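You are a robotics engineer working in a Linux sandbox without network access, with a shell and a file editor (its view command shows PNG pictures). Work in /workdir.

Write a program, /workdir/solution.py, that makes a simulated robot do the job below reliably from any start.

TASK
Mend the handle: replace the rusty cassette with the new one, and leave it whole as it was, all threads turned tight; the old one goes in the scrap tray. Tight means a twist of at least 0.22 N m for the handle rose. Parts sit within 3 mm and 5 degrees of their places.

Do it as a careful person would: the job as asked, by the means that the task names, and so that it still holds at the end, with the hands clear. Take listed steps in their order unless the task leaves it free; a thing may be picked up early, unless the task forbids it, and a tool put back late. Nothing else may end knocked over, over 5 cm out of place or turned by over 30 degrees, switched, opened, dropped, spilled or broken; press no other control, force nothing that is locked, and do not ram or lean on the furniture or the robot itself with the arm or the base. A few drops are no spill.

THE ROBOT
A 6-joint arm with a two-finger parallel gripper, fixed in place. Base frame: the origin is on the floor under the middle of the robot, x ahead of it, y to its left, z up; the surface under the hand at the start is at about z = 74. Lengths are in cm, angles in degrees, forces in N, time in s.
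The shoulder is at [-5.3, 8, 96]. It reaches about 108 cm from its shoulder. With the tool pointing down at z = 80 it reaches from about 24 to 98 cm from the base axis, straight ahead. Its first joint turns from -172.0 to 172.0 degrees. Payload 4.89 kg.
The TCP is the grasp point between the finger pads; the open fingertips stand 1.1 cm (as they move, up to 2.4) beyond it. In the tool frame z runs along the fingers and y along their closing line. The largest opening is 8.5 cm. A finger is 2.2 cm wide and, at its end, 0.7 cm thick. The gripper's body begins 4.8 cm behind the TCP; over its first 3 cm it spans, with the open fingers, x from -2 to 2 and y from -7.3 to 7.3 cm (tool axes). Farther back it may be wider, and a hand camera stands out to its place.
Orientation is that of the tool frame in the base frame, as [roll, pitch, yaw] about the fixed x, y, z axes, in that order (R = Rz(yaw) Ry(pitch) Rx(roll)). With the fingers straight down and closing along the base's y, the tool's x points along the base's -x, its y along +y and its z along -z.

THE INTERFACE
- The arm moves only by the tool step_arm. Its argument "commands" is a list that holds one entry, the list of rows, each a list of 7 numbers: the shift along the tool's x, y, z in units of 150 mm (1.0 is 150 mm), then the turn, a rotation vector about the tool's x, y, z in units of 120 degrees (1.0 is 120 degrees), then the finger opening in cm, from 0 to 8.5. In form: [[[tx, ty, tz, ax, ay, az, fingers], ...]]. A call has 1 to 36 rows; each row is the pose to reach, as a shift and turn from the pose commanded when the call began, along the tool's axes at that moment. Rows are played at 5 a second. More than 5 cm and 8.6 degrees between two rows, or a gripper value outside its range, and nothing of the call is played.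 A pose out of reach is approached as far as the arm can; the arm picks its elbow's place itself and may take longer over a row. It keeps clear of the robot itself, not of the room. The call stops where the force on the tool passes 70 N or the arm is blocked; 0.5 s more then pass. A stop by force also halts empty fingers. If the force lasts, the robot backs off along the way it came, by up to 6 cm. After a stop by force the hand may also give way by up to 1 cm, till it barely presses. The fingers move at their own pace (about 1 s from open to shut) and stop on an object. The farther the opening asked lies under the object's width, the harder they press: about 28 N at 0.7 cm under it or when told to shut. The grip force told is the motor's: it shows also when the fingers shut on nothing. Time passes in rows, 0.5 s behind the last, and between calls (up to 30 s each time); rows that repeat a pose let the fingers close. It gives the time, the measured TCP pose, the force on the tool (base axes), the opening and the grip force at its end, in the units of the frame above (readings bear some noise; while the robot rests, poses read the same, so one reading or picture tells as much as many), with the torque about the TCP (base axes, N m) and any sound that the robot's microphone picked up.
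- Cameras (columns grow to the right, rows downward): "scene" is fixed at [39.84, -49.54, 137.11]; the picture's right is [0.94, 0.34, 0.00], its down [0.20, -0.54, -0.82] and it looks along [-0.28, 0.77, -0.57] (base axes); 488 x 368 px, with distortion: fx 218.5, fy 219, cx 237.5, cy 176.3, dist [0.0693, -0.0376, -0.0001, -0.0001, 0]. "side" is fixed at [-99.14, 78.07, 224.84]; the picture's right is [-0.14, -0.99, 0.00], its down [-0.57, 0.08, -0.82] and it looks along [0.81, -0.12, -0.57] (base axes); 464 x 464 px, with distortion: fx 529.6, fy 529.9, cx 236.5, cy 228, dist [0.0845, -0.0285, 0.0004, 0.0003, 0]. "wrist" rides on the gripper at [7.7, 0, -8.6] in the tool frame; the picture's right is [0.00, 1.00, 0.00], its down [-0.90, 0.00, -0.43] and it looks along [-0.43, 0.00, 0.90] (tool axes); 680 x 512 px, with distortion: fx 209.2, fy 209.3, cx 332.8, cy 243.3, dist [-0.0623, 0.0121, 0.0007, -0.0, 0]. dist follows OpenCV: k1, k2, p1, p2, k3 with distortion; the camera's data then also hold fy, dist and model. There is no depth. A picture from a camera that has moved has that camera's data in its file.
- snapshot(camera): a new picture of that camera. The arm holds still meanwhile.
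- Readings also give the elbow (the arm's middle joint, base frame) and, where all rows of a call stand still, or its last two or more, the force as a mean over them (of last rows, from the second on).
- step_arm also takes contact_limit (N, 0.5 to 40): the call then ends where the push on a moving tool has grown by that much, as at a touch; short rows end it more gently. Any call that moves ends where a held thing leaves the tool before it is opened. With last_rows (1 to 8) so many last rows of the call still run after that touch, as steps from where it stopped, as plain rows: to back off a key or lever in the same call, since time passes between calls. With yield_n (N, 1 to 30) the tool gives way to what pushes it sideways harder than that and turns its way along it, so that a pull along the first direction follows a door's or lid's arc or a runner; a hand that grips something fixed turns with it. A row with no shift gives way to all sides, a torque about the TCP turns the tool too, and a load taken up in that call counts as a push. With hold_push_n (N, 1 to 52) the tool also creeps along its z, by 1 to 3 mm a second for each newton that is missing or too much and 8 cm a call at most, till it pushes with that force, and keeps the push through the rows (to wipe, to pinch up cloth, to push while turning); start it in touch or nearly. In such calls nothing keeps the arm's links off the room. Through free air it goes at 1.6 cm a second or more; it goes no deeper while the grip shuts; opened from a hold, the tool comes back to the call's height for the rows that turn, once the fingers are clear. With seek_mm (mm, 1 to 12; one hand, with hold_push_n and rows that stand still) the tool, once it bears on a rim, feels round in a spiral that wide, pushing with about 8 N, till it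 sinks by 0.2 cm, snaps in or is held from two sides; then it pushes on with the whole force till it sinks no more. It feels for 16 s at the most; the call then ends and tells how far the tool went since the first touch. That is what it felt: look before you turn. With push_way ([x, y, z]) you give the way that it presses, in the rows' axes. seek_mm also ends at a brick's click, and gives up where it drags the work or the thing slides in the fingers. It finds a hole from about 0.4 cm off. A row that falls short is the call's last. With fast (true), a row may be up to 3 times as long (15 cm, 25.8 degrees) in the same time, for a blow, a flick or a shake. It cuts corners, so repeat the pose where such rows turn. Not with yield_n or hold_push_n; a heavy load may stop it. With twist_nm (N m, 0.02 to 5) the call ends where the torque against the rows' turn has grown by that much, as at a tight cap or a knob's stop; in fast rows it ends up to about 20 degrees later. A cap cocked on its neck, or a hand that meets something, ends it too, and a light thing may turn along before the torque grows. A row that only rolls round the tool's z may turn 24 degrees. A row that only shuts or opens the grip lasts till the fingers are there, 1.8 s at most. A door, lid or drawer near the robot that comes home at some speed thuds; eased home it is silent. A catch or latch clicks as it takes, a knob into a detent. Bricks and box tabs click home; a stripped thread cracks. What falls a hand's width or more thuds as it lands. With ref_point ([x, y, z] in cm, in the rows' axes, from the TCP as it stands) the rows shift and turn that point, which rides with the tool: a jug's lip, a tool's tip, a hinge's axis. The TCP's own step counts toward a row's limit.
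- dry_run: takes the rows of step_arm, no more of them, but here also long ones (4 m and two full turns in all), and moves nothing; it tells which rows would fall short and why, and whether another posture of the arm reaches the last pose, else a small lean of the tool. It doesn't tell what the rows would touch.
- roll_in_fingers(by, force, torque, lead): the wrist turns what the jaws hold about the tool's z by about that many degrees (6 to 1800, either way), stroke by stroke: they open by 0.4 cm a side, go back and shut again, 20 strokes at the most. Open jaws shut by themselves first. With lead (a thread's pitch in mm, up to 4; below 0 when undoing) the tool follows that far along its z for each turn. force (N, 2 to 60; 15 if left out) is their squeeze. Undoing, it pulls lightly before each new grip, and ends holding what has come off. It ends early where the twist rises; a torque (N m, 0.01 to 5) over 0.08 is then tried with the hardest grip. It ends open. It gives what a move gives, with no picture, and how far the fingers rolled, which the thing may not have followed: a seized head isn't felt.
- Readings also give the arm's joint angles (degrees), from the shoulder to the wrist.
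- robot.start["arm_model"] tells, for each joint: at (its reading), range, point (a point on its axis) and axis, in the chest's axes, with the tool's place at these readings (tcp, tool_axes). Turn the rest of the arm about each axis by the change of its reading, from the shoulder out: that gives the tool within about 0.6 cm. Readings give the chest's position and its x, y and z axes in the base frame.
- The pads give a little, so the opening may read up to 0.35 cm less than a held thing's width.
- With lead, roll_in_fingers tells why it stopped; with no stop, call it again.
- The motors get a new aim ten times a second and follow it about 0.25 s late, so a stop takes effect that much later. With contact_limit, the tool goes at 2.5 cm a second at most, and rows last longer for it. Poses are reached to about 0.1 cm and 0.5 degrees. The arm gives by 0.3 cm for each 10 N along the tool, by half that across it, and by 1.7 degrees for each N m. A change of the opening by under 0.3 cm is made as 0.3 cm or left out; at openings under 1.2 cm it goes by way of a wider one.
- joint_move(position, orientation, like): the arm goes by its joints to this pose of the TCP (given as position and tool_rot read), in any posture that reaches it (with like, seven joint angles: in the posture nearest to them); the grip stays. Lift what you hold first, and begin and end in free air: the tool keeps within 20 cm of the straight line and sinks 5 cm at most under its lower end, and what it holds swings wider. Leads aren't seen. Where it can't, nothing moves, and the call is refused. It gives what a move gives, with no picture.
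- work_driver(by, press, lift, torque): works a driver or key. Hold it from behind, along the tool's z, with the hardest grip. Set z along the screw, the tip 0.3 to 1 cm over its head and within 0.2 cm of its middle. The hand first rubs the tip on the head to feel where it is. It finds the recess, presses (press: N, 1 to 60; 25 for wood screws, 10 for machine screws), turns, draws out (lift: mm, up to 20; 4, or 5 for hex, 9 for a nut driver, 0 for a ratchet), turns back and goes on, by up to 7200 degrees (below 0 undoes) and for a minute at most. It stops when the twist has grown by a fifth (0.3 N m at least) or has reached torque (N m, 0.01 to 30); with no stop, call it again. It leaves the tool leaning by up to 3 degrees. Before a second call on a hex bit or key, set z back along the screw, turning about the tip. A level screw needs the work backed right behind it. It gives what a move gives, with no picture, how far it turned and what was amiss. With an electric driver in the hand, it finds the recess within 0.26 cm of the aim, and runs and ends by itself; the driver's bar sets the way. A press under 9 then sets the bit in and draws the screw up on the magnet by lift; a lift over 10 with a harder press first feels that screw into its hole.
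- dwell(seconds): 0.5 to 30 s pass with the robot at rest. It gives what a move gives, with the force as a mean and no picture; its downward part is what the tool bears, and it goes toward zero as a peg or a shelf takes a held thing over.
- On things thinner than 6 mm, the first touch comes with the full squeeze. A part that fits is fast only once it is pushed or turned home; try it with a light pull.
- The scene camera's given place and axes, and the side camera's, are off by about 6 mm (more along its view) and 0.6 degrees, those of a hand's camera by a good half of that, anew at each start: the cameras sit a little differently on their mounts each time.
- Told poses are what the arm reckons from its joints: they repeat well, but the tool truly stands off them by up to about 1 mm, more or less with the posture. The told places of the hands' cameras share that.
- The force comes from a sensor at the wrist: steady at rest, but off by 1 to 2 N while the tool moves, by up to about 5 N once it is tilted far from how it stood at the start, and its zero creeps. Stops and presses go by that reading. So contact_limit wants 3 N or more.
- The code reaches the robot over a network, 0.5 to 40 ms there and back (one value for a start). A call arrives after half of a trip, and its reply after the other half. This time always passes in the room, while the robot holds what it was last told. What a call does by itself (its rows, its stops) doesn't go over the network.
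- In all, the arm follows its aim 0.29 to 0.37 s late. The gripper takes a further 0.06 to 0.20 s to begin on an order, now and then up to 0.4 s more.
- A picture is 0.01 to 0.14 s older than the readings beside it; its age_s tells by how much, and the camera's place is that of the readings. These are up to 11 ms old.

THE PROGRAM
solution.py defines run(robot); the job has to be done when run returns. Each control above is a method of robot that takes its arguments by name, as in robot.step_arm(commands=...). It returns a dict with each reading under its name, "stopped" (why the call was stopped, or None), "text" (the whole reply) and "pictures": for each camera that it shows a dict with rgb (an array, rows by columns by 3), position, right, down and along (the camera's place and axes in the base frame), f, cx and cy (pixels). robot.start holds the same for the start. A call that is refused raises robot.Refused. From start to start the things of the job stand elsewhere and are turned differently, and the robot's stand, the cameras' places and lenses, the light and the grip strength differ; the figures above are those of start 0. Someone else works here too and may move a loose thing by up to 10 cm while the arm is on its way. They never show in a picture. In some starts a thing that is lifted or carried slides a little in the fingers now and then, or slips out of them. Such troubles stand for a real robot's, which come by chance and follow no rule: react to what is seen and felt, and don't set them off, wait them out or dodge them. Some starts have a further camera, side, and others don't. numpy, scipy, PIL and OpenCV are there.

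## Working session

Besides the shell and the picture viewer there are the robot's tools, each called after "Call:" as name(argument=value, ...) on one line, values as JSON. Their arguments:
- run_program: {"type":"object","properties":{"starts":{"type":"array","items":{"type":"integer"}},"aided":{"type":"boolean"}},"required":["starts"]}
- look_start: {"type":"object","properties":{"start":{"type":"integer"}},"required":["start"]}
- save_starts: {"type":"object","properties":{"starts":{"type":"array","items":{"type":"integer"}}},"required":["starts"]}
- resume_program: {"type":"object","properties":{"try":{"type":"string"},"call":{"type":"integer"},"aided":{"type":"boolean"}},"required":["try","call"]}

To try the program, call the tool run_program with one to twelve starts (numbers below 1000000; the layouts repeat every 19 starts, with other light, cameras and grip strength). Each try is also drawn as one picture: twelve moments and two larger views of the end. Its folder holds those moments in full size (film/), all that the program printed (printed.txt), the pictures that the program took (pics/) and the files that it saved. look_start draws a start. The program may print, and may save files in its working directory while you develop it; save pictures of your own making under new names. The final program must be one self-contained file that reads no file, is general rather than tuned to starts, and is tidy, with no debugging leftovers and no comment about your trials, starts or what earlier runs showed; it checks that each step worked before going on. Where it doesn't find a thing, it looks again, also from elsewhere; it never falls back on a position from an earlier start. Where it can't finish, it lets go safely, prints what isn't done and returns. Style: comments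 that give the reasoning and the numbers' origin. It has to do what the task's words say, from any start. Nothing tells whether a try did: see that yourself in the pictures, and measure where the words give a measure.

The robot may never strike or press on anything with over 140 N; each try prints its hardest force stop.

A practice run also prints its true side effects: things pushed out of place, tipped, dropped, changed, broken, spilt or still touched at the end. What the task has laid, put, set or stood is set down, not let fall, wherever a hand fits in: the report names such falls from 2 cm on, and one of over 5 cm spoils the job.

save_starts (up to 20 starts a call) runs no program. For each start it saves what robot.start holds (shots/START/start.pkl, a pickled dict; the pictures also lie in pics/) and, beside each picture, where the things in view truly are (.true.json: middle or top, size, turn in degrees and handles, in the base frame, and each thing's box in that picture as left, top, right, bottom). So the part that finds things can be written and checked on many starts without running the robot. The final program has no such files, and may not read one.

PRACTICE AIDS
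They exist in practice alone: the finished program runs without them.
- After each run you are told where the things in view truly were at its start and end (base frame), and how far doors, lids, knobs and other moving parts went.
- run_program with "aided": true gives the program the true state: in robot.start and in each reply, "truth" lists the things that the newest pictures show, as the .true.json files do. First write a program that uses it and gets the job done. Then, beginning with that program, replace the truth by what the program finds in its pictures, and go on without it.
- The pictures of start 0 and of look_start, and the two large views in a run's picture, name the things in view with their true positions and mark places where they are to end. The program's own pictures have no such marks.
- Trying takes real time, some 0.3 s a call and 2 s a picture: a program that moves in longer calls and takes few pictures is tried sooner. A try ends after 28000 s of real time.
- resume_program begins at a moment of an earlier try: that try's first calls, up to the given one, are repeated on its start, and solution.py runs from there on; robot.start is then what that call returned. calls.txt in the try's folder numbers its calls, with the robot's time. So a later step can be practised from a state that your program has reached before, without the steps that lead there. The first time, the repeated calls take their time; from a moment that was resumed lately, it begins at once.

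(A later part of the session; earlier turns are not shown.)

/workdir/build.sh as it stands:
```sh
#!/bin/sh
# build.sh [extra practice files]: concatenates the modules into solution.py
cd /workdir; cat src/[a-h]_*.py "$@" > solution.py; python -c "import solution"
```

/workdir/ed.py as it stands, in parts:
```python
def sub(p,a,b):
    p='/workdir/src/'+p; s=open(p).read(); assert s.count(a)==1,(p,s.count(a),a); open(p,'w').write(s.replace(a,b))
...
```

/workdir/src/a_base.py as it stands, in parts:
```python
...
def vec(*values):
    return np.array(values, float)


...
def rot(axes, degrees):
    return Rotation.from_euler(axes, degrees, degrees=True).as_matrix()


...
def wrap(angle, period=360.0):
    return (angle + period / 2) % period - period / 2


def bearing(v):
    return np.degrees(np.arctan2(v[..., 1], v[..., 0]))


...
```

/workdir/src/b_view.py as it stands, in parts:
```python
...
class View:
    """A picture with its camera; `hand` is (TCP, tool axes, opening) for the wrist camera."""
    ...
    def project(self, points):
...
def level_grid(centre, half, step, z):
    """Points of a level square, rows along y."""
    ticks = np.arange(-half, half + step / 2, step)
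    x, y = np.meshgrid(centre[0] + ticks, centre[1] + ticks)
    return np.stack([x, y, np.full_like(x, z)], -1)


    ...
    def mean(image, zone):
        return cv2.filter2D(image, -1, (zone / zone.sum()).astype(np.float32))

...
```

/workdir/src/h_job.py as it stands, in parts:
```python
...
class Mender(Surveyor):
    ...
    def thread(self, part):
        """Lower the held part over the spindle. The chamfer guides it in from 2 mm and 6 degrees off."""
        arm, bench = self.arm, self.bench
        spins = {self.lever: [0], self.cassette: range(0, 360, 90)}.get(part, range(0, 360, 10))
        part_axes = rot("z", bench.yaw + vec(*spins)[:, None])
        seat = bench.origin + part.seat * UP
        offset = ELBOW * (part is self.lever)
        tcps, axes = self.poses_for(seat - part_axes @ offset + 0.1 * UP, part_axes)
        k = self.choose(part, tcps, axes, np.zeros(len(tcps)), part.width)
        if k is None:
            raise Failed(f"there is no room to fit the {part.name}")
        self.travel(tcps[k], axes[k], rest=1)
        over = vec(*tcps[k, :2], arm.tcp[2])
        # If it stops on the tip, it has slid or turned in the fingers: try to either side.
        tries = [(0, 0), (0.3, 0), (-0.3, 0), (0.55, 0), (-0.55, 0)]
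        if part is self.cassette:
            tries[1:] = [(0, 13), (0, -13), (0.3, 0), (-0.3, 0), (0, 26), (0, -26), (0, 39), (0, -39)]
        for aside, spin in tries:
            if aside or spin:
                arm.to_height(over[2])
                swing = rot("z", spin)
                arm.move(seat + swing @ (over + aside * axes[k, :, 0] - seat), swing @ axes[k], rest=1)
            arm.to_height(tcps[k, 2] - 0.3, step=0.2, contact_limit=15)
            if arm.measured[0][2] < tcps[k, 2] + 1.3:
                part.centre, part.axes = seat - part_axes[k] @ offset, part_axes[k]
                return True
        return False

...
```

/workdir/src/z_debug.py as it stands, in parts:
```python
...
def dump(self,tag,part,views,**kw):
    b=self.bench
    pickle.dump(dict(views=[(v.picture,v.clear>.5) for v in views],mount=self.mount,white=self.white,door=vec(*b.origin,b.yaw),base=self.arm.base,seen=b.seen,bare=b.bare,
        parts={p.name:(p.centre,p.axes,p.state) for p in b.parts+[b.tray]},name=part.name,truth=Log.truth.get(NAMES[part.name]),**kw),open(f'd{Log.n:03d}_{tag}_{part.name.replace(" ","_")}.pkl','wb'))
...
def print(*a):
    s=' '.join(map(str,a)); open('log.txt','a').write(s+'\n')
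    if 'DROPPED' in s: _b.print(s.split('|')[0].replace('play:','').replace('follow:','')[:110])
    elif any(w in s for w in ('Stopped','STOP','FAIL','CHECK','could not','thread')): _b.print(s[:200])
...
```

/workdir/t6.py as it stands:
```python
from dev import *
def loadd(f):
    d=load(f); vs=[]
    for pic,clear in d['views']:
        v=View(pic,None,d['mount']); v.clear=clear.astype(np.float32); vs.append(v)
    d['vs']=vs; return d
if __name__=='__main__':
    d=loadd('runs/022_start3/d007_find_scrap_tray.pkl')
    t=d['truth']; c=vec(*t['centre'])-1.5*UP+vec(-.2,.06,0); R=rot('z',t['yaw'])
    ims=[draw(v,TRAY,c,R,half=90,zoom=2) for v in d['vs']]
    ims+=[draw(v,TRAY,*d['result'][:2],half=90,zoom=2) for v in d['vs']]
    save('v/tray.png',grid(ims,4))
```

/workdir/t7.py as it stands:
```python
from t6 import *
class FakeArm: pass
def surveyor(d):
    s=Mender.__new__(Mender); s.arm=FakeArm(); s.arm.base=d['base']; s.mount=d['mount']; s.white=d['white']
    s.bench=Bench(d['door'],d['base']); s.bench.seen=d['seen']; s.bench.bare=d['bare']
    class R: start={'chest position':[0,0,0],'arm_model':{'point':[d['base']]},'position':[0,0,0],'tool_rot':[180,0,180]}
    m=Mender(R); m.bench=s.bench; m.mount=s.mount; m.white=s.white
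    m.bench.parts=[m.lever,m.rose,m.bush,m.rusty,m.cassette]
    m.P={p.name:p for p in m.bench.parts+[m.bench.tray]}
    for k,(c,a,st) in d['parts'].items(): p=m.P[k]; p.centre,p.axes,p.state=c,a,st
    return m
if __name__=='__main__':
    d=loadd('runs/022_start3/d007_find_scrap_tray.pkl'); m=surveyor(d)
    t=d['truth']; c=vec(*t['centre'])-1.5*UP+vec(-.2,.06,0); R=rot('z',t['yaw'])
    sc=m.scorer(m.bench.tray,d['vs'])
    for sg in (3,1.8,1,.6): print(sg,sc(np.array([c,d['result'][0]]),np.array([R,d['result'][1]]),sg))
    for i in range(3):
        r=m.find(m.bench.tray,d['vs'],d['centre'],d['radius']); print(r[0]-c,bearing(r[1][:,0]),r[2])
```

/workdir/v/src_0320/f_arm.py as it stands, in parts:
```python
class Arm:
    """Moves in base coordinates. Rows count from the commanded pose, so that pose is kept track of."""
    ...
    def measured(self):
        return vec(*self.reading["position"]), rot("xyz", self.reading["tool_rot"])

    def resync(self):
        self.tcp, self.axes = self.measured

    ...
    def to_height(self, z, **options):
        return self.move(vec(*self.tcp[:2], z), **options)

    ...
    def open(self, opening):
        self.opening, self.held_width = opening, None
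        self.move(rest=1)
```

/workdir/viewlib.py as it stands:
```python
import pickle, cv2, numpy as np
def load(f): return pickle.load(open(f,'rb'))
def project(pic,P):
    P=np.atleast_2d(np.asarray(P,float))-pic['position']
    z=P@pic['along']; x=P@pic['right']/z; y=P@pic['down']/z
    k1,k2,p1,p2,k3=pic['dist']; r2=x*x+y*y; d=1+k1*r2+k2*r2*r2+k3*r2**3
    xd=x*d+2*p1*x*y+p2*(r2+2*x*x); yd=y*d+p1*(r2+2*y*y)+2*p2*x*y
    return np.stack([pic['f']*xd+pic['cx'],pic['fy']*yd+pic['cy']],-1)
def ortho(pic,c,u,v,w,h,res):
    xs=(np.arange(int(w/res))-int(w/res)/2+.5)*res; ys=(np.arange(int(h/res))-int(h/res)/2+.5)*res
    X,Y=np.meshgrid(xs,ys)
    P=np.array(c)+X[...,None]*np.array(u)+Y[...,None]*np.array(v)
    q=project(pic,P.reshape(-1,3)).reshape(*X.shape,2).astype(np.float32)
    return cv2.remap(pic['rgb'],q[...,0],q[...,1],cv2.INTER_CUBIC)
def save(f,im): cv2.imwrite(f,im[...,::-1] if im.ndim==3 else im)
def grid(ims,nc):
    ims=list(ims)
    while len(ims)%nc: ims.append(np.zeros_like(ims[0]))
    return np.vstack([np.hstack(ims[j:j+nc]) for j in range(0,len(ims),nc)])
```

Call:
run_program(starts=[35,36,37,38,39,40,41,42], aided=true)

```text
start 35: the program ran to its end; ended at 741 s after 326 calls; force stops 0; side effects: none; picture: runs/034_start35/film.png
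truly, at the start (base frame, cm): cassette middle [27.8, 57.5, 74.4], turned 118.0 degrees; nylon bush middle [12.7, 79.2, 80.2], turned -45.0 degrees; handle rose middle [12.7, 79.2, 79.3], turned -45.0 degrees; door lever middle [16.8, 75.1, 83.0], turned -45.0 degrees; lev scrap top [41.7, 55.2, 74.4], turned -45.0 degrees
truly, at the end (base frame, cm): cassette middle [12.7, 79.2, 79.2], turned 45.0 degrees; nylon bush middle [12.7, 79.2, 80.2], turned -45.0 degrees; handle rose middle [12.7, 79.2, 79.3], turned -100.0 degrees; door lever middle [16.8, 75.1, 83.0], turned -44.0 degrees; rusty cassette middle [41.6, 55.0, 74.8], turned 20.0 degrees; lev scrap top [41.7, 55.2, 74.4], turned -45.0 degrees; scrap tray middle [41.7, 55.2, 75.5], turned -45.0 degrees; lever rest middle [-0.4, 105.0, 76.1], turned -45.0 degrees
  [324s #17] thread new cassette False [-0.11  0.04  4.48] [-0.7, 0.6, 0.5]
  [430s #21] thread new cassette False [-0.32  0.01  4.13] [0.6, 0.6, 0.9]
CHECK ok

start 36: the program ran to its end; ended at 547 s after 238 calls; force stops 0; side effects: none; picture: runs/034_start36/film.png
truly, at the start (base frame, cm): cassette middle [3.0, 55.6, 74.4], turned 33.0 degrees; nylon bush middle [9.2, 75.7, 80.2], turned -45.0 degrees; handle rose middle [9.2, 75.7, 79.3], turned -45.0 degrees; door lever middle [13.3, 71.6, 83.0], turned -45.0 degrees; lev scrap top [38.2, 51.6, 74.4], turned -45.0 degrees; scrap tray middle [38.2, 51.6, 75.5], turned -45.0 degrees; leaflet middle [39.0, 85.5, 87.3], turned -57.0 degrees
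truly, at the end (base frame, cm): cassette middle [9.2, 75.7, 79.2], turned -45.0 degrees; handle rose middle [9.2, 75.7, 79.3], turned -99.0 degrees; door lever middle [13.3, 71.6, 83.0], turned -45.0 degrees; rusty cassette middle [37.9, 51.6, 74.8], turned 20.0 degrees; lev scrap top [38.2, 51.6, 74.4], turned -45.0 degrees; scrap tray middle [38.2, 51.6, 75.5], turned -45.0 degrees; lever rest middle [-3.9, 101.5, 76.1], turned -45.0 degrees; leaflet middle [39.0, 85.5, 87.3], turned -57.0 degrees
CHECK ok

start 37: the program ran to its end; ended at 506 s after 224 calls; force stops 0; side effects: none; picture: runs/034_start37/film.png
truly, at the start (base frame, cm): handle rose middle [65.0, 47.0, 79.3], turned -90.0 degrees; door lever middle [65.0, 41.2, 83.0], turned -90.0 degrees; lev scrap top [65.3, 24.0, 74.4], turned -23.0 degrees; scrap tray middle [65.3, 24.0, 75.5], turned -23.0 degrees
truly, at the end (base frame, cm): nylon bush middle [65.0, 47.0, 80.2], turned -90.0 degrees; handle rose middle [65.0, 47.0, 79.3], turned -119.0 degrees; door lever middle [65.1, 41.2, 83.0], turned -89.0 degrees; rusty cassette middle [65.5, 24.2, 74.8], turned 0.0 degrees; lev scrap top [65.3, 24.0, 74.4], turned -23.0 degrees; scrap tray middle [65.3, 24.0, 75.5], turned -23.0 degrees; leaflet middle [88.9, 43.9, 87.3], turned -92.0 degrees; lever rest middle [74.0, 74.5, 76.1], turned -90.0 degrees
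CHECK ok

start 38: the program ran to its end; ended at 509 s after 229 calls; force stops 0; side effects: none; picture: runs/034_start38/film.png
truly, at the start (base frame, cm): cassette middle [13.9, 72.6, 74.4], turned -123.0 degrees; handle rose middle [19.8, 86.3, 79.3], turned -45.0 degrees; door lever middle [23.9, 82.2, 83.0], turned -45.0 degrees; lev scrap top [25.7, 64.6, 74.4], turned -136.0 degrees
truly, at the end (base frame, cm): cassette middle [19.8, 86.3, 79.2], turned -134.0 degrees; handle rose middle [19.8, 86.3, 79.3], turned 12.0 degrees; door lever middle [23.9, 82.2, 83.0], turned -44.0 degrees; rusty cassette middle [26.0, 64.7, 74.8], turned 60.0 degrees; lev scrap top [25.7, 64.6, 74.4], turned -136.0 degrees; scrap tray middle [25.7, 64.6, 75.5], turned -136.0 degrees; lever rest middle [6.7, 112.1, 76.1], turned -45.0 degrees
CHECK ok

start 39: the program ran to its end; ended at 556 s after 247 calls; force stops 0; side effects: none; picture: runs/034_start39/film.png
truly, at the start (base frame, cm): cassette middle [30.0, 61.3, 74.4], turned 157.0 degrees; nylon bush middle [12.7, 79.2, 80.2], turned -45.0 degrees; handle rose middle [12.7, 79.2, 79.3], turned -45.0 degrees; door lever middle [16.8, 75.1, 83.0], turned -45.0 degrees; lev scrap top [41.7, 55.2, 74.4], turned -45.0 degrees; scrap tray middle [41.7, 55.2, 75.5], turned -45.0 degrees
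truly, at the end (base frame, cm): nylon bush middle [12.7, 79.2, 80.2], turned -51.0 degrees; handle rose middle [12.7, 79.2, 79.3], turned 149.0 degrees; door lever middle [16.9, 75.2, 83.0], turned -44.0 degrees; rusty cassette middle [41.5, 55.0, 74.8], turned 10.0 degrees; lev scrap top [41.7, 55.2, 74.4], turned -45.0 degrees; leaflet middle [30.7, 97.3, 87.3], turned -49.0 degrees; scrap tray middle [41.7, 55.2, 75.5], turned -45.0 degrees; lever rest middle [-0.4, 105.0, 76.1], turned -45.0 degrees
   [158s] DROPPED 644 661 move:666 to_height:669 travel:730 lay:1139 lay_level:1153 
CHECK ok

start 40: the program ran to its end; ended at 518 s after 230 calls; force stops 0; side effects: none; picture: runs/034_start40/film.png
truly, at the start (base frame, cm): cassette middle [21.3, 69.3, 74.4], turned 82.0 degrees; nylon bush middle [16.3, 89.8, 80.2], turned -45.0 degrees; handle rose middle [16.3, 89.8, 79.3], turned -45.0 degrees; door lever middle [20.3, 85.7, 83.0], turned -45.0 degrees; lev scrap top [45.3, 65.8, 74.4], turned -45.0 degrees; scrap tray middle [45.3, 65.8, 75.5], turned -45.0 degrees
truly, at the end (base frame, cm): cassette middle [16.3, 89.8, 79.2], turned 138.0 degrees; nylon bush middle [16.2, 89.9, 80.2], turned -57.0 degrees; handle rose middle [16.3, 89.8, 79.3], turned 22.0 degrees; door lever middle [20.2, 85.6, 83.0], turned -46.0 degrees; rusty cassette middle [45.4, 66.0, 74.8], turned 20.0 degrees; lev scrap top [45.3, 65.8, 74.4], turned -45.0 degrees; scrap tray middle [45.3, 65.8, 75.5], turned -45.0 degrees; lever rest middle [3.2, 115.6, 76.1], turned -45.0 degrees
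CHECK ok

start 41: the program ran to its end; ended at 524 s after 231 calls; force stops 0; side effects: none; picture: runs/034_start41/film.png
truly, at the start (base frame, cm): cassette middle [6.9, 70.3, 74.4], turned -158.0 degrees; nylon bush middle [16.3, 75.7, 80.2], turned -45.0 degrees; handle rose middle [16.3, 75.7, 79.3], turned -45.0 degrees; door lever middle [20.3, 71.6, 83.0], turned -45.0 degrees; lev scrap top [45.3, 51.6, 74.4], turned -45.0 degrees; scrap tray middle [45.3, 51.6, 75.5], turned -45.0 degrees
truly, at the end (base frame, cm): cassette middle [16.3, 75.7, 79.2], turned 131.0 degrees; handle rose middle [16.3, 75.7, 79.3], turned 9.0 degrees; door lever middle [20.4, 71.6, 83.0], turned -45.0 degrees; rusty cassette middle [45.0, 51.3, 74.8], turned 20.0 degrees; lev scrap top [45.3, 51.6, 74.4], turned -45.0 degrees; scrap tray middle [45.3, 51.6, 75.5], turned -45.0 degrees; lever rest middle [3.2, 101.5, 76.1], turned -45.0 degrees
CHECK ok

start 42: the program ran to its end; ended at 516 s after 231 calls; force stops 0; side effects: none; picture: runs/034_start42/film.png
truly, at the start (base frame, cm): cassette middle [33.8, 70.7, 74.4], turned 173.0 degrees; nylon bush middle [16.3, 75.7, 80.2], turned -45.0 degrees; handle rose middle [16.3, 75.7, 79.3], turned -45.0 degrees; door lever middle [20.3, 71.6, 83.0], turned -45.0 degrees; lev scrap top [30.5, 48.4, 74.4], turned 113.0 degrees; scrap tray middle [30.5, 48.4, 75.5], turned 113.0 degrees
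truly, at the end (base frame, cm): cassette middle [16.3, 75.7, 79.2], turned -133.0 degrees; nylon bush middle [16.3, 75.6, 80.2], turned -48.0 degrees; handle rose middle [16.3, 75.7, 79.3], turned 37.0 degrees; door lever middle [20.3, 71.5, 83.0], turned -46.0 degrees; rusty cassette middle [30.3, 48.3, 74.8], turned 20.0 degrees; lev scrap top [30.5, 48.4, 74.4], turned 113.0 degrees; scrap tray middle [30.5, 48.4, 75.5], turned 113.0 degrees; lever rest middle [3.2, 101.5, 76.1], turned -45.0 degrees
CHECK ok
```

```bash
cd /workdir && cut -c1-170 runs/034_start35/log.txt; grep thread runs/034_start35/replies.txt | cut -c1-170 | awk 'NR<=62' | grep -v "^[0-9.]* thread<" | sed 's/stopped in row/row/; s/: the force on the tool changed by as m.*//; s/to_height<thread<put_on//; s/ T\[.*\] / /'; echo; grep -h "touch" runs/034_*/log.txt | awk '{print $4}' | paste - - - - - | head -20
```

```text
  [33s #7] touch +0.24 [1.0, -0.1, -0.4]
  [34s #7] door [12.78 79.28 78.37] 315.2 mount [-0.13 -0.23 -0.45 -0.24  0.16  0.27] [ 0.08  0.08 -0.03]
  [34s #7] find scrap tray r 38 [37.59  3.44 -4.4 ] tilt 0 score 0.75 err [ 0.11  0.14 -0.03] tilt 0/0 7s
  [34s #7] find new cassette r 38 [26.02 -4.7  -4.05] tilt 3 score 0.47 err [ 0.02  0.17 -0.08] tilt 3/0 7s
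Done: take off the lever
Done: unscrew the rose
Done: take off the bush
Done: put the rusty cassette in the scrap tray
   yaw err 1.8
  [324s #17] thread new cassette False [-0.11  0.04  4.48] [-0.7, 0.6, 0.5]
  [352s #20] find new cassette r 18 [  3.75 -17.3   -3.88] tilt 5 score 0.65 err [-0.01  0.08  0.09] tilt 5/0 3s
   yaw err -0.2
  [430s #21] thread new cassette False [-0.32  0.01  4.13] [0.6, 0.6, 0.9]
  [458s #24] find new cassette r 18 [  3.24 -17.21  -3.85] tilt 6 score 0.64 err [-0.02  0.1   0.12] tilt 6/0 4s
   yaw err 0.2
  [501s #25] touch -0.03 [0.4, -0.2, -0.1]
Done: fit the new cassette
  [536s #26] touch +0.04 [0.7, -0.1, 0.3]
Done: put back the bush
  [578s #27] touch -0.05 [0.2, 0.2, -0.1]
  [685s #27] touch -0.05 [0.0, -0.4, -0.4]
Done: screw the rose tight
Done: push the lever home
CHECK ok
258.6 to_height<travel<thread<put_on n3 [27.83, 57.59, 77.54] w3.81 F[0.2, -0.1, -0.2]  
267.8 travel<thread<put_on n36 [17.78, 72.04, 83.68] w3.81 F[0.1, 0.1, -0.7]  
272.9 travel<thread<put_on n19 [12.8, 79.28, 86.36] w3.81 F[1.0, -0.3, -0.3]  
276.1  n28 [12.85, 79.17, 84.89] w3.81 F[-0.6, -3.1, 0.8] row 13
277.0  n1 [12.86, 79.26, 86.38] w3.81 F[0.4, -0.6, -0.9]  
281.4  n28 [12.8, 79.22, 84.86] w3.81 F[-1.1, -1.3, 0.2] row 13
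282.3  n1 [12.84, 79.26, 86.47] w3.81 F[1.1, -0.1, -1.2]  
287.2  n28 [12.79, 79.27, 84.99] w3.81 F[0.9, -0.5, 1.7] row 13
288.1  n1 [12.79, 79.26, 86.37] w3.81 F[0.0, -0.4, -1.3]  
292.7  n28 [12.56, 79.52, 84.86] w3.75 F[-0.1, 0.0, 1.1] row 14
293.6  n1 [12.57, 79.48, 86.43] w3.75 F[0.4, 0.6, -1.5]  
297.7  n28 [12.81, 79.15, 84.93] w3.75 F[-1.6, 0.9, -0.7] row 12
298.6  n1 [13.13, 79.11, 86.5] w3.75 F[0.4, 0.4, -1.3]  
303.8  n28 [12.72, 79.27, 84.77] w3.75 F[-2.0, -0.5, 1.0] row 15
304.7  n1 [12.82, 79.23, 86.38] w3.75 F[0.2, 0.2, -0.9]  
310.4  n28 [12.69, 79.31, 84.82] w3.75 F[-2.0, 0.3, 1.5] row 14
311.3  n1 [12.82, 79.28, 86.41] w3.75 F[0.1, 0.0, -0.2]  
317.2  n28 [12.66, 79.24, 84.81] w3.75 F[-2.6, -2.6, 1.1] row 14
318.1  n1 [12.88, 79.35, 86.37] w3.75 F[0.5, 0.1, -0.4]  
324.5  n28 [12.74, 79.34, 84.79] w3.75 F[-0.7, 0.6, 0.5] row 14
365.1 to_height<travel<thread<put_on n3 [3.26, 64.35, 77.57] w3.81 F[0.7, -0.5, -0.9]  
374.9 travel<thread<put_on n36 [12.57, 78.86, 86.48] w3.81 F[0.2, -0.2, -0.2]  
376.0 travel<thread<put_on n2 [12.82, 79.28, 86.43] w3.81 F[0.2, -0.4, -0.1]  
379.3  n28 [12.8, 79.19, 84.81] w3.81 F[-0.6, -3.6, -0.4] row 14
380.2  n1 [12.82, 79.34, 86.53] w3.81 F[-0.3, 0.0, 0.1]  
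384.7  n28 [12.79, 79.22, 85.01] w3.81 F[-0.6, -1.8, 1.1] row 13
385.6  n1 [12.79, 79.24, 86.4] w3.81 F[0.3, -0.2, 0.0]  
390.4  n28 [12.79, 79.2, 85.01] w3.81 F[0.1, -1.1, 0.8] row 13
391.4  n1 [12.8, 79.3, 86.41] w3.81 F[1.2, 0.1, -0.8]  
396.2  n28 [12.46, 79.52, 84.75] w3.81 F[-1.5, -0.5, 0.7] row 15
397.2  n1 [12.63, 79.49, 86.49] w3.81 F[0.4, 0.0, -0.3]  
402.0  n28 [12.73, 79.22, 84.51] w3.81 F[-0.2, 0.1, 0.6] row 16
402.9  n1 [12.82, 79.22, 86.48] w3.81 F[0.2, -0.3, -0.2]  
408.1  n28 [12.46, 79.43, 84.71] w3.75 F[0.8, 0.6, 1.1] row 15
409.0  n1 [12.57, 79.39, 86.45] w3.75 F[0.3, 0.2, -0.3]  
414.9  n28 [12.51, 79.45, 84.51] w3.75 F[0.3, -0.1, -0.3] row 15
415.8  n1 [12.52, 79.45, 86.55] w3.75 F[0.7, -0.8, -0.2]  
422.1  n28 [12.35, 79.33, 84.55] w3.75 F[-2.9, -3.7, 2.0] row 15
423.0  n1 [12.55, 79.41, 86.35] w3.75 F[1.1, -0.4, -0.6]  
429.6  n28 [12.56, 79.52, 84.48] w3.75 F[0.6, 0.6, 0.9] row 16
471.4 to_height<travel<thread<put_on n3 [2.89, 64.85, 77.56] w3.75 F[-0.2, 0.1, -1.2]  
481.1 travel<thread<put_on n36 [12.46, 78.88, 86.5] w3.75 F[-0.5, -0.1, -0.1]  
482.2 travel<thread<put_on n2 [12.73, 79.27, 86.47] w3.75 F[0.5, 0.3, -1.0]  
488.5  n28 [12.8, 79.2, 81.15] w3.75 F[2.7, -4.7, 4.5]  
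515.0 to_height<travel<thread<put_on n5 [7.71, 79.34, 83.63] w1.81 F[0.9, -0.6, -0.1]  
518.8 travel<thread<put_on n12 [12.74, 79.26, 86.58] w1.81 F[-0.1, -0.3, -0.5]  

+0.24	-0.03	+0.04	-0.05	-0.05
+0.20	+0.01	+0.04	-0.02	-0.03
+0.14	+0.00	+0.07	+0.00	+0.00
+0.14	-0.03	+0.05	-0.05	-0.03
+0.20	-0.03	+0.03	-0.05	-0.04
+0.13	-0.01	+0.04	-0.03	-0.03
+0.10	+0.02	+0.06	-0.02	-0.03
+0.19	+0.01	+0.05	+0.00	+0.00
```

```bash
cd /workdir && awk '$2>254 && $2<278' runs/034_start35/calls.txt; grep -h -A1 " travel<thread" runs/034_start*/replies.txt | grep "w3\.[78]" | grep "to_height<thread" | head -20 | cut -c1-150; cat > src/y_peek.py <<'EOF'

def run(robot):
    arm=Arm.__new__(Arm); arm.robot=robot; arm.reading=robot.start; arm.base=vec(4,4,96); arm.opening=2.5; arm.held_width=None; arm.heard=''; arm.resync()
    def show(tag):
        r=robot.snapshot(camera='wrist'); t={o['name']:o for o in r['truth']}
        print(tag,arm.reading['position'],arm.reading['tool_rot'],arm.reading['gripper_width'],arm.reading['force'],arm.reading['wrist_torque'],[t.get(k) and (t[k]['centre'],t[k]['yaw'],t[k]['tilt']) for k in ('cassette',)],(arm.reading['stopped'] or '')[:20])
    show('start')
    arm.to_height(80.6,step=.2,contact_limit=15); show('15')
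    for i in range(2):
        arm.to_height(80.6,step=.2,contact_limit=25); show('25')
EOF
./build.sh src/y_peek.py
```

```text
135 255.4 s step_arm
136 257.3 s step_arm
137 258.6 s step_arm
138 267.8 s step_arm
139 272.9 s step_arm
140 276.1 s step_arm
141 277.0 s step_arm
276.1 to_height<thread<put_on n28 [12.85, 79.17, 84.89] w3.81 F[-0.6, -3.1, 0.8] T[-0.04, 0.02, 0.02] stopped in row 13: the force on the tool changed
379.3 to_height<thread<put_on n28 [12.8, 79.19, 84.81] w3.81 F[-0.6, -3.6, -0.4] T[-0.06, 0.03, -0.03] stopped in row 14: the force on the tool change
488.5 to_height<thread<put_on n28 [12.8, 79.2, 81.15] w3.75 F[2.7, -4.7, 4.5] T[-0.21, 0.1, 0.02]  
277.9 to_height<thread<put_on n28 [9.09, 75.72, 81.12] w3.8 F[3.0, -2.9, 4.7] T[-0.06, 0.07, 0.03]  
263.7 to_height<thread<put_on n28 [65.05, 47.1, 81.33] w3.81 F[-2.2, -1.2, 7.3] T[0.04, -0.15, -0.01]  
262.8 to_height<thread<put_on n28 [19.88, 86.28, 81.14] w3.75 F[-2.1, 2.8, 2.9] T[0.05, -0.02, 0.01]  
313.6 to_height<thread<put_on n28 [12.67, 79.21, 81.24] w3.81 F[1.2, -1.0, 3.9] T[-0.02, 0.1, -0.01]  
273.5 to_height<thread<put_on n28 [16.23, 89.86, 81.63] w3.75 F[-0.4, -3.4, 12.5] T[0.03, 0.13, 0.01]  
274.6 to_height<thread<put_on n28 [16.2, 75.64, 81.03] w3.77 F[-3.9, -3.0, 4.8] T[-0.12, 0.06, 0.04]  
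269.3 to_height<thread<put_on n28 [16.3, 75.76, 81.21] w3.79 F[-2.8, 0.4, 5.0] T[0.03, 0.0, -0.02]  
```

Call:
resume_program(try="034_start35", call=139, aided=true)

```text
start 35: the program ran to its end; ended at 282 s after 7 calls; force stops 0; side effects: lev cassette is still touched; picture: runs/035_start35/film.png
truly, at the start (base frame, cm): cassette middle [27.8, 57.5, 74.4], turned 118.0 degrees; nylon bush middle [12.7, 79.2, 80.2], turned -45.0 degrees; handle rose middle [12.7, 79.2, 79.3], turned -45.0 degrees; door lever middle [16.8, 75.1, 83.0], turned -45.0 degrees; lev scrap top [41.7, 55.2, 74.4], turned -45.0 degrees
truly, at the end (base frame, cm): cassette middle [12.7, 79.2, 79.2], turned 44.0 degrees; nylon bush middle [7.7, 79.3, 79.0], turned -50.0 degrees; handle rose middle [17.2, 74.9, 79.2], turned -32.0 degrees; door lever middle [19.6, 69.4, 78.1], turned 45.0 degrees; rusty cassette middle [41.6, 55.0, 74.8], turned 20.0 degrees; lev scrap top [41.7, 55.2, 74.4], turned -45.0 degrees; lever rest middle [-0.4, 105.0, 76.1], turned -45.0 degrees; leaflet middle [37.4, 102.4, 87.3], turned -44.0 degrees; scrap tray middle [41.7, 55.2, 75.5], turned -45.0 degrees
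start [12.81, 79.27, 86.36] [-179.9, 0.3, 145.5] 3.81 [1.0, -0.3, -0.3] [0.05, 0.13, -0.02] [([12.7, 79.3, 84.4], 44.0, 0)] 
15 [12.86, 79.17, 84.74] [-179.6, 0.4, 145.6] 3.81 [0.6, -2.9, -1.9] [-0.11, 0.11, 0.01] [([12.7, 79.2, 82.8], 44.0, 1)] stopped in row 13: t
25 [12.85, 79.17, 81.14] [-179.8, 0.4, 145.6] 3.81 [1.9, -5.5, 8.2] [-0.24, 0.11, 0.04] [([12.7, 79.2, 79.2], 44.0, 0)] 
25 [12.85, 79.17, 81.14] [-179.8, 0.4, 145.6] 3.81 [2.0, -5.3, 8.1] [-0.25, 0.09, 0.03] [([12.7, 79.2, 79.2], 44.0, 0)]
```

```bash
cd /workdir && python - <<'EOF'
from ed import *
sub('h_job.py','''            arm.to_height(tcps[k, 2] - 0.3, step=0.2, contact_limit=15)
            if arm.measured[0][2] < tcps[k, 2] + 1.3:
                part.centre, part.axes = seat - part_axes[k] @ offset, part_axes[k]
                return True
''','''            # The arm takes 7 N to give way by 1 mm, so a part may bind on the chamfer; a firmer
            # push then goes on from where the chamfer has led the hand.
            for force in (15, 26):
                arm.to_height(tcps[k, 2] - 0.3, step=0.2, contact_limit=force)
                if arm.measured[0][2] < tcps[k, 2] + 1.3:
                    part.centre, part.axes = seat - part_axes[k] @ offset, part_axes[k]
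                    return True
                arm.resync()
''')
EOF
./build.sh src/z_debug.py; grep -h "to_height<put_on\|to_height<thread" runs/034_start3[6-9]/replies.txt runs/034_start4*/replies.txt | grep "w1\.[89]" | cut -c1-190 | sed 's/: the force on the tool change.//' | head -40
```

```text
516.0 to_height<thread<put_on n18 [9.25, 75.64, 86.21] w1.88 F[0.8, 1.0, 0.4] T[-0.12, 0.16, 0.02] stopped in row 12 by as much  
516.9 to_height<thread<put_on n1 [9.23, 75.61, 87.44] w1.88 F[0.9, 0.8, -1.9] T[-0.09, 0.18, -0.01]  
520.9 to_height<thread<put_on n18 [9.08, 75.84, 86.21] w1.88 F[0.0, 0.7, 0.6] T[-0.05, 0.01, 0.01] stopped in row 12 by as much  
521.8 to_height<thread<put_on n1 [9.04, 75.85, 87.45] w1.88 F[0.2, 0.5, -2.2] T[-0.06, 0.06, -0.01]  
526.2 to_height<thread<put_on n18 [9.5, 75.36, 85.79] w1.88 F[0.6, -0.5, -1.8] T[-0.11, 0.16, 0.0] stopped in row 14 by as much  
527.1 to_height<thread<put_on n1 [9.49, 75.38, 87.56] w1.88 F[0.8, 0.6, -2.7] T[-0.07, 0.16, -0.03]  
531.3 to_height<thread<put_on n18 [8.88, 76.04, 86.24] w1.88 F[0.8, 0.5, -0.5] T[-0.01, 0.13, 0.0] stopped in row 13 by as much  
532.2 to_height<thread<put_on n1 [8.87, 76.03, 87.4] w1.88 F[0.1, 1.0, -2.6] T[-0.13, 0.06, 0.0]  
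537.6 to_height<thread<put_on n18 [9.56, 75.34, 84.26] w1.88 F[-3.5, 1.2, 6.4] T[-0.27, 0.14, 0.05]  
540.0 to_height<put_on n7 [9.51, 75.33, 84.13] w1.88 F[-3.0, 2.1, -1.4] T[-0.09, 0.1, 0.04] stopped in row 7 by as much a ['heard: snap']
494.0 to_height<thread<put_on n18 [64.98, 46.76, 84.31] w1.89 F[0.2, -8.1, 5.4] T[0.24, 0.05, 0.02]  
496.1 to_height<put_on n7 [64.99, 46.76, 84.28] w1.89 F[-3.7, -10.3, 19.8] T[0.16, 0.1, -0.02]  
498.2 to_height<put_on n7 [65.02, 46.75, 84.16] w1.89 F[-7.4, -11.5, 33.7] T[-0.01, 0.15, 0.06]  ['heard: snap']
486.5 to_height<thread<put_on n18 [20.14, 86.05, 85.95] w1.88 F[0.7, -3.3, 1.0] T[-0.09, -0.02, -0.02] stopped in row 13 by as much  
487.4 to_height<thread<put_on n1 [19.97, 86.05, 87.39] w1.88 F[-0.4, -0.1, -1.3] T[0.03, -0.01, -0.02]  
491.3 to_height<thread<put_on n18 [19.79, 86.34, 86.31] w1.88 F[-0.5, -0.4, 0.8] T[0.11, -0.06, 0.01] stopped in row 12 by as much  
492.2 to_height<thread<put_on n1 [19.77, 86.31, 87.39] w1.88 F[-0.1, -0.5, -1.4] T[0.12, 0.03, -0.02]  
497.5 to_height<thread<put_on n18 [20.17, 85.97, 84.34] w1.88 F[-4.5, 2.2, 7.2] T[-0.02, 0.1, -0.03]  
499.6 to_height<put_on n7 [20.19, 85.98, 84.3] w1.88 F[-4.5, -1.2, 21.1] T[-0.08, 0.1, 0.03]  
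501.6 to_height<put_on n7 [20.15, 85.94, 83.82] w1.88 F[-4.4, -4.5, 25.9] T[-0.07, 0.28, 0.09]  ['heard: snap']
349.1 to_height<thread<put_on n23 [12.63, 79.15, 82.32] w1.81 F[-0.1, -1.6, 5.3] T[0.09, 0.01, 0.02]  
544.3 to_height<thread<put_on n18 [12.93, 78.99, 84.34] w1.89 F[2.9, 0.1, 7.6] T[-0.12, 0.15, 0.01]  
546.4 to_height<put_on n7 [12.93, 78.99, 84.32] w1.89 F[2.5, -6.1, 22.3] T[-0.26, 0.03, 0.02]  
548.5 to_height<put_on n7 [12.86, 79.05, 83.51] w1.89 F[1.2, -2.6, 20.6] T[-0.22, 0.1, 0.08]  ['heard: snap']
496.1 to_height<thread<put_on n18 [16.36, 89.74, 86.25] w1.88 F[0.9, -0.7, 0.0] T[0.18, 0.15, 0.0] stopped in row 12 by as much  
496.9 to_height<thread<put_on n1 [16.33, 89.71, 87.31] w1.88 F[-0.1, -0.6, -0.9] T[0.13, 0.03, -0.03]  
500.9 to_height<thread<put_on n18 [16.18, 89.93, 86.24] w1.88 F[1.1, -0.4, 1.2] T[0.09, 0.18, 0.0] stopped in row 12 by as much  
501.7 to_height<thread<put_on n1 [16.15, 89.9, 87.33] w1.88 F[0.3, -0.5, -1.6] T[0.09, 0.08, -0.02]  
507.0 to_height<thread<put_on n18 [16.56, 89.5, 84.27] w1.88 F[-0.7, -3.9, 7.6] T[0.2, -0.02, 0.14]  
509.1 to_height<put_on n7 [16.56, 89.5, 84.26] w1.88 F[-1.4, -4.8, 21.4] T[-0.03, 0.0, 0.09]  
511.1 to_height<put_on n7 [16.6, 89.45, 84.15] w1.88 F[-1.6, -7.9, 31.8] T[-0.09, 0.11, 0.01]  ['heard: snap']
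500.9 to_height<thread<put_on n18 [16.38, 75.39, 85.62] w1.88 F[0.9, -0.2, -0.3] T[-0.09, 0.1, 0.02] stopped in row 14 by as much  
501.8 to_height<thread<put_on n1 [16.32, 75.53, 87.32] w1.88 F[-0.3, -0.3, 0.0] T[0.07, 0.0, 0.0]  
506.0 to_height<thread<put_on n18 [16.19, 75.77, 86.03] w1.88 F[0.0, 0.4, 1.5] T[-0.01, 0.03, 0.02] stopped in row 13 by as much  
506.8 to_height<thread<put_on n1 [16.15, 75.68, 87.25] w1.88 F[0.1, 0.5, -0.5] T[-0.04, 0.05, -0.01]  
512.2 to_height<thread<put_on n18 [16.48, 75.37, 84.06] w1.88 F[-2.1, 1.3, 6.6] T[-0.28, 0.11, 0.07]  
514.3 to_height<put_on n7 [16.48, 75.36, 84.04] w1.88 F[-4.3, -2.9, 21.2] T[-0.32, 0.18, 0.06]  
516.4 to_height<put_on n7 [16.44, 75.34, 83.6] w1.88 F[-6.5, -5.3, 28.1] T[-0.2, 0.31, 0.14]  ['heard: snap']
303.1 to_height<thread<put_on n23 [16.39, 75.76, 82.33] w1.8 F[-0.1, -1.4, 5.8] T[0.0, 0.02, 0.01]  
493.0 to_height<thread<put_on n18 [16.54, 75.61, 86.24] w1.88 F[-0.2, 0.1, 0.6] T[0.03, 0.02, -0.01] stopped in row 12 by as much  
```

Call:
run_program(starts=[35,43,44,45,46,47,48,49], aided=true)

```text
start 35: the program ran to its end; ended at 539 s after 234 calls; force stops 0; side effects: none; picture: runs/036_start35/film.png
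truly, at the start (base frame, cm): cassette middle [27.8, 57.5, 74.4], turned 118.0 degrees; nylon bush middle [12.7, 79.2, 80.2], turned -45.0 degrees; handle rose middle [12.7, 79.2, 79.3], turned -45.0 degrees; door lever middle [16.8, 75.1, 83.0], turned -45.0 degrees; lev scrap top [41.7, 55.2, 74.4], turned -45.0 degrees
truly, at the end (base frame, cm): cassette middle [12.7, 79.2, 79.2], turned 43.0 degrees; nylon bush middle [12.7, 79.3, 80.2], turned -59.0 degrees; handle rose middle [12.7, 79.2, 79.3], turned -96.0 degrees; door lever middle [16.9, 75.2, 83.0], turned -44.0 degrees; rusty cassette middle [41.5, 55.0, 74.8], turned 20.0 degrees; lev scrap top [41.7, 55.2, 74.4], turned -45.0 degrees; scrap tray middle [41.7, 55.2, 75.5], turned -45.0 degrees; lever rest middle [-0.4, 105.0, 76.1], turned -45.0 degrees
CHECK ok

start 43: the program ran to its end; ended at 518 s after 225 calls; force stops 0; side effects: none; picture: runs/036_start43/film.png
truly, at the start (base frame, cm): cassette middle [26.0, 80.2, 74.4], turned 30.0 degrees; handle rose middle [12.7, 79.2, 79.3], turned -45.0 degrees; door lever middle [16.8, 75.1, 83.0], turned -45.0 degrees; lev scrap top [41.7, 55.2, 74.4], turned -45.0 degrees
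truly, at the end (base frame, cm): nylon bush middle [12.7, 79.2, 80.2], turned -44.0 degrees; handle rose middle [12.7, 79.2, 79.3], turned 24.0 degrees; door lever middle [16.7, 75.1, 83.0], turned -46.0 degrees; rusty cassette middle [41.7, 55.3, 74.8], turned -90.0 degrees; lev scrap top [41.7, 55.2, 74.4], turned -45.0 degrees; scrap tray middle [41.7, 55.2, 75.5], turned -45.0 degrees; lever rest middle [-0.4, 105.0, 76.1], turned -45.0 degrees; leaflet middle [31.4, 101.4, 87.3], turned -56.0 degrees
CHECK ok

start 44: the program ran to its end; ended at 511 s after 225 calls; force stops 0; side effects: none; picture: runs/036_start44/film.png
truly, at the start (base frame, cm): cassette middle [33.7, 71.2, 74.4], turned -99.0 degrees; nylon bush middle [16.3, 89.8, 80.2], turned -45.0 degrees; handle rose middle [16.3, 89.8, 79.3], turned -45.0 degrees; door lever middle [20.3, 85.7, 83.0], turned -45.0 degrees; lev scrap top [45.3, 65.8, 74.4], turned -45.0 degrees
truly, at the end (base frame, cm): cassette middle [16.3, 89.8, 79.2], turned -49.0 degrees; handle rose middle [16.3, 89.8, 79.3], turned 27.0 degrees; door lever middle [20.3, 85.6, 83.0], turned -46.0 degrees; rusty cassette middle [45.0, 65.5, 74.8], turned 20.0 degrees; lev scrap top [45.3, 65.8, 74.4], turned -45.0 degrees; scrap tray middle [45.3, 65.8, 75.5], turned -45.0 degrees; lever rest middle [3.2, 115.6, 76.1], turned -45.0 degrees; leaflet middle [28.2, 115.4, 87.3], turned -51.0 degrees
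CHECK ok

start 45: the program ran to its end; ended at 514 s after 231 calls; force stops 0; side effects: none; picture: runs/036_start45/film.png
truly, at the start (base frame, cm): cassette middle [39.0, 68.0, 74.4], turned 34.0 degrees; nylon bush middle [19.8, 72.1, 80.2], turned -45.0 degrees; handle rose middle [19.8, 72.1, 79.3], turned -45.0 degrees; door lever middle [23.9, 68.0, 83.0], turned -45.0 degrees; lev scrap top [33.2, 49.4, 74.4], turned -115.0 degrees; scrap tray middle [33.2, 49.4, 75.5], turned -115.0 degrees
truly, at the end (base frame, cm): cassette middle [19.8, 72.1, 79.2], turned -45.0 degrees; handle rose middle [19.8, 72.1, 79.3], turned -69.0 degrees; door lever middle [23.9, 68.1, 83.0], turned -45.0 degrees; rusty cassette middle [33.1, 49.7, 74.8], turned -20.0 degrees; lev scrap top [33.2, 49.4, 74.4], turned -115.0 degrees; scrap tray middle [33.2, 49.4, 75.5], turned -115.0 degrees; lever rest middle [6.7, 97.9, 76.1], turned -45.0 degrees
CHECK ok

start 46: the program ran to its end; ended at 491 s after 224 calls; force stops 0; side effects: none; picture: runs/036_start46/film.png
truly, at the start (base frame, cm): cassette middle [39.4, 55.2, 74.4], turned -124.0 degrees; nylon bush middle [26.9, 79.2, 80.2], turned -45.0 degrees; handle rose middle [26.9, 79.2, 79.3], turned -45.0 degrees; door lever middle [31.0, 75.1, 83.0], turned -45.0 degrees; lev scrap top [48.4, 70.5, 74.4], turned 59.0 degrees; scrap tray middle [48.4, 70.5, 75.5], turned 59.0 degrees
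truly, at the end (base frame, cm): cassette middle [26.9, 79.2, 79.2], turned -41.0 degrees; handle rose middle [26.9, 79.2, 79.3], turned 30.0 degrees; door lever middle [30.9, 75.1, 83.0], turned -45.0 degrees; rusty cassette middle [48.6, 70.6, 74.8], turned -20.0 degrees; lev scrap top [48.4, 70.5, 74.4], turned 59.0 degrees; scrap tray middle [48.4, 70.5, 75.5], turned 59.0 degrees; lever rest middle [13.8, 105.0, 76.1], turned -45.0 degrees
CHECK ok

start 47: the program ran to its end; ended at 564 s after 251 calls; force stops 0; side effects: none; picture: runs/036_start47/film.png
truly, at the start (base frame, cm): cassette middle [25.1, 76.7, 74.4], turned -10.0 degrees; nylon bush middle [12.7, 72.1, 80.2], turned -45.0 degrees; handle rose middle [12.7, 72.1, 79.3], turned -45.0 degrees; door lever middle [16.8, 68.0, 83.0], turned -45.0 degrees; lev scrap top [41.7, 48.1, 74.4], turned -45.0 degrees; scrap tray middle [41.7, 48.1, 75.5], turned -45.0 degrees
truly, at the end (base frame, cm): cassette middle [12.7, 72.2, 79.2], turned 46.0 degrees; nylon bush middle [12.7, 72.2, 80.2], turned -56.0 degrees; handle rose middle [12.7, 72.1, 79.3], turned -95.0 degrees; door lever middle [16.8, 68.0, 83.0], turned -46.0 degrees; rusty cassette middle [41.7, 48.3, 74.8], turned 20.0 degrees; lev scrap top [41.7, 48.1, 74.4], turned -45.0 degrees; scrap tray middle [41.7, 48.1, 75.5], turned -45.0 degrees; lever rest middle [-0.4, 97.9, 76.1], turned -45.0 degrees
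CHECK ok

start 48: the program ran to its end; ended at 533 s after 233 calls; force stops 0; side effects: none; picture: runs/036_start48/film.png
truly, at the start (base frame, cm): cassette middle [53.4, 63.6, 74.4], turned 33.0 degrees; nylon bush middle [33.9, 79.2, 80.2], turned -45.0 degrees; handle rose middle [33.9, 79.2, 79.3], turned -45.0 degrees; door lever middle [38.0, 75.1, 83.0], turned -45.0 degrees; lev scrap top [62.9, 55.2, 74.4], turned -45.0 degrees; scrap tray middle [62.9, 55.2, 75.5], turned -45.0 degrees
truly, at the end (base frame, cm): cassette middle [33.9, 79.2, 79.2], turned -46.0 degrees; handle rose middle [33.9, 79.2, 79.3], turned -84.0 degrees; door lever middle [38.0, 75.1, 83.0], turned -45.0 degrees; rusty cassette middle [62.8, 54.9, 74.8], turned 20.0 degrees; lev scrap top [62.9, 55.2, 74.4], turned -45.0 degrees; leaflet middle [58.1, 87.8, 87.3], turned -45.0 degrees; scrap tray middle [62.9, 55.2, 75.5], turned -45.0 degrees; lever rest middle [20.9, 105.0, 76.1], turned -45.0 degrees
CHECK ok

start 49: the program ran to its end; ended at 541 s after 235 calls; force stops 0; side effects: none; picture: runs/036_start49/film.png
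truly, at the start (base frame, cm): cassette middle [26.1, 67.6, 74.4], turned -33.0 degrees; nylon bush middle [19.8, 86.3, 80.2], turned -45.0 degrees; handle rose middle [19.8, 86.3, 79.3], turned -45.0 degrees; door lever middle [23.9, 82.2, 83.0], turned -45.0 degrees; lev scrap top [48.8, 62.2, 74.4], turned -45.0 degrees; scrap tray middle [48.8, 62.2, 75.5], turned -45.0 degrees
truly, at the end (base frame, cm): cassette middle [19.8, 86.3, 79.2], turned -138.0 degrees; nylon bush middle [19.7, 86.3, 80.2], turned -48.0 degrees; handle rose middle [19.8, 86.3, 79.3], turned 34.0 degrees; door lever middle [23.9, 82.2, 83.0], turned -45.0 degrees; rusty cassette middle [48.4, 62.1, 74.8], turned -89.0 degrees; lev scrap top [48.8, 62.2, 74.4], turned -45.0 degrees; scrap tray middle [48.8, 62.2, 75.5], turned -45.0 degrees; lever rest middle [6.7, 112.1, 76.1], turned -45.0 degrees; leaflet middle [40.6, 105.6, 87.3], turned -45.0 degrees
CHECK ok
```

```bash
cd /workdir && cat > t19.py <<'EOF'
from t7 import *
fs=sorted(glob.glob('runs/029*/d*_yaw_*.pkl')+glob.glob('runs/03[0-9]*/d*_yaw_*.pkl'))
D=[]
for f in fs:
    d=loadd(f); t=d['truth']
    if t is None or t['tilt']>3: continue
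    v=d['vs'][0]; c,A=d['result']
    D.append((f,v.picture,d['mount'],c,A,t['yaw'],d['white']))
pickle.dump(D,open('v/yaws.pkl','wb')); print(len(D))
e=np.array([wrap(bearing(A[:,0])-y,90) for _,_,_,c,A,y,_ in D]); print(e.round(1),e.mean(),e.std())
EOF
python t19.py; cat > t20.py <<'EOF'
from dev import *
D=pickle.load(open('v/yaws.pkl','rb'))
V=[View(p,None,m) for _,p,m,*_ in D]
def harm(v,c,A,chan,z=.4,r0=.62,p=2,lo=.55,hi=.9,raw=False):
    g=level_grid((0,0),1.0,.025,z)
    src=v.picture['rgb'].astype(np.float32) if raw else v.rgb
    px=v.project(c+g@A.T).astype(np.float32)
    im=cv2.remap(src,px,None,cv2.INTER_CUBIC)
    s=chan(im); r=np.hypot(g[...,0],g[...,1])
    hub=np.median(s[(r>.62)&(r<.75)]); inn=np.percentile(s[r<.3],85)
    s=np.clip((s-inn)/(hub-inn),lo,hi)
    gy,gx=np.gradient(s); zz=gx+1j*gy
    w=np.clip((r0+.1-r)/.1,0,1)
    return bearing(A[:,0])+np.degrees(np.angle((w*np.abs(zz)**p*np.exp(4j*np.angle(zz))).sum()))/4
if __name__=='__main__':
  for name,chan in (('R',lambda im:im[...,0]),('R-B',lambda im:im[...,0]-im[...,2]),('R/G',lambda im:im[...,0]/(im[...,1]+10)),('Y',lambda im:im@vec(.3,.59,.11)),('R-G',lambda im:im[...,0]-im[...,1])):
    for lo,hi in ((.1,.9),(.3,.8),(.5,.8)):
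      for r0 in (.55,.65):
        for p in (1,2):
          e=np.array([wrap(harm(v,d[3],d[4],chan,r0=r0,p=p,lo=lo,hi=hi)-d[5],90) for v,d in zip(V,D)])
          print(name,lo,hi,r0,p,f'mean {e.mean():.2f} sd {e.std():.2f} max {np.abs(e).max():.1f}')
EOF
python t20.py | sort -k9 -n | head -14
```

```text
72
[-0.9 -0.8  2.3 -0.   2.7  4.3 -0.7  1.8 -1.2  1.  -3.   0.3  0.5  1.  -1.3  2.1 -1.2  0.1  0.6  0.1 -0.6 -1.5 -0.9 -2.7 -0.2 -2.2 -1.1 -1.5 -2.2 -3.2 -2.4 -2.8 -4.
  0.9  0.1 -0.4  0.5 -1.4  0.3 -2.5 -1.7 -1.2  0.8  3.2  0.6  0.7  0.3 -0.3 -0.3  2.8 -1.2  1.  -0.4  0.6  1.8 -0.2  0.2  0.6 -0.6 -1.1  0.6 -0.9  3.7 -3.1  1.9  3.1
 -1.1 -0.7 -3.8 -1.4  1.3  0.2] -0.20119707758471655 1.736003858885944
R 0.3 0.8 0.55 1 mean -0.19 sd 1.99 max 11.5
R 0.3 0.8 0.65 1 mean -0.18 sd 2.07 max 12.2
R 0.5 0.8 0.55 1 mean -0.15 sd 2.10 max 11.5
R-B 0.5 0.8 0.55 1 mean -0.08 sd 2.12 max 10.9
R 0.1 0.9 0.55 1 mean -0.24 sd 2.17 max 13.8
R 0.5 0.8 0.65 1 mean -0.16 sd 2.17 max 12.7
R 0.1 0.9 0.65 1 mean -0.21 sd 2.31 max 15.1
Y 0.3 0.8 0.55 1 mean -0.25 sd 2.31 max 12.5
R-B 0.1 0.9 0.55 1 mean 0.06 sd 2.33 max 15.6
R-B 0.3 0.8 0.55 1 mean 0.05 sd 2.34 max 15.4
Y 0.5 0.8 0.55 1 mean -0.18 sd 2.40 max 13.3
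Y 0.1 0.9 0.55 1 mean -0.30 sd 2.47 max 14.9
Y 0.3 0.8 0.65 1 mean -0.24 sd 2.56 max 13.7
R-B 0.1 0.9 0.65 1 mean 0.12 sd 2.63 max 18.1
```

```bash
cd /workdir && cat > t21.py <<'EOF'
from t20 import *
R=lambda im:im[...,0]
e0=np.array([wrap(bearing(d[4][:,0])-d[5],90) for d in D]); e1=np.array([wrap(harm(v,d[3],d[4],R,r0=.55,p=1,lo=.3,hi=.8)-d[5],90) for v,d in zip(V,D)])
print(e1.round(1)); ims=[]
for k in list(np.argsort(-np.abs(e0))[:12])+list(np.argsort(-np.abs(e1))[:6]):
    v,d=V[k],D[k]; g=level_grid((0,0),1.0,.01,.4)[::-1]@rot('z',d[5]).T
    im=cv2.remap(v.picture['rgb'],v.project(d[3]+g).astype(np.float32),None,cv2.INTER_CUBIC)
    cv2.putText(im,f'{e0[k]:.1f} {e1[k]:.1f} {d[0][5:17]}',(2,12),0,.42,(255,255,255)); ims.append(im)
save('v/x.png',grid(ims,6))
EOF
python t21.py
```

```text
[  0.3  -0.6   1.6   1.3   1.3   3.8  -0.8   2.   -0.8   0.4  -1.1  -0.5   0.4   7.3  -0.5 -11.5   0.2  -1.    0.8  -0.2  -0.8  -0.4  -0.7  -1.8  -1.2  -1.9  -0.7  -0.8
  -0.4  -4.2  -0.7  -2.   -0.8  -0.2  -0.7  -1.3   1.1  -0.    0.7  -2.6  -0.4  -0.9   0.7   0.6   0.7  -0.   -0.    0.7  -0.3   2.3  -1.   -0.7  -0.6  -0.1   0.1   1.
   0.4   0.8  -1.4  -0.7   0.9  -0.1   2.1  -0.9   1.1   1.6  -0.6  -0.1  -1.8   0.    0.3  -0.7]
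```

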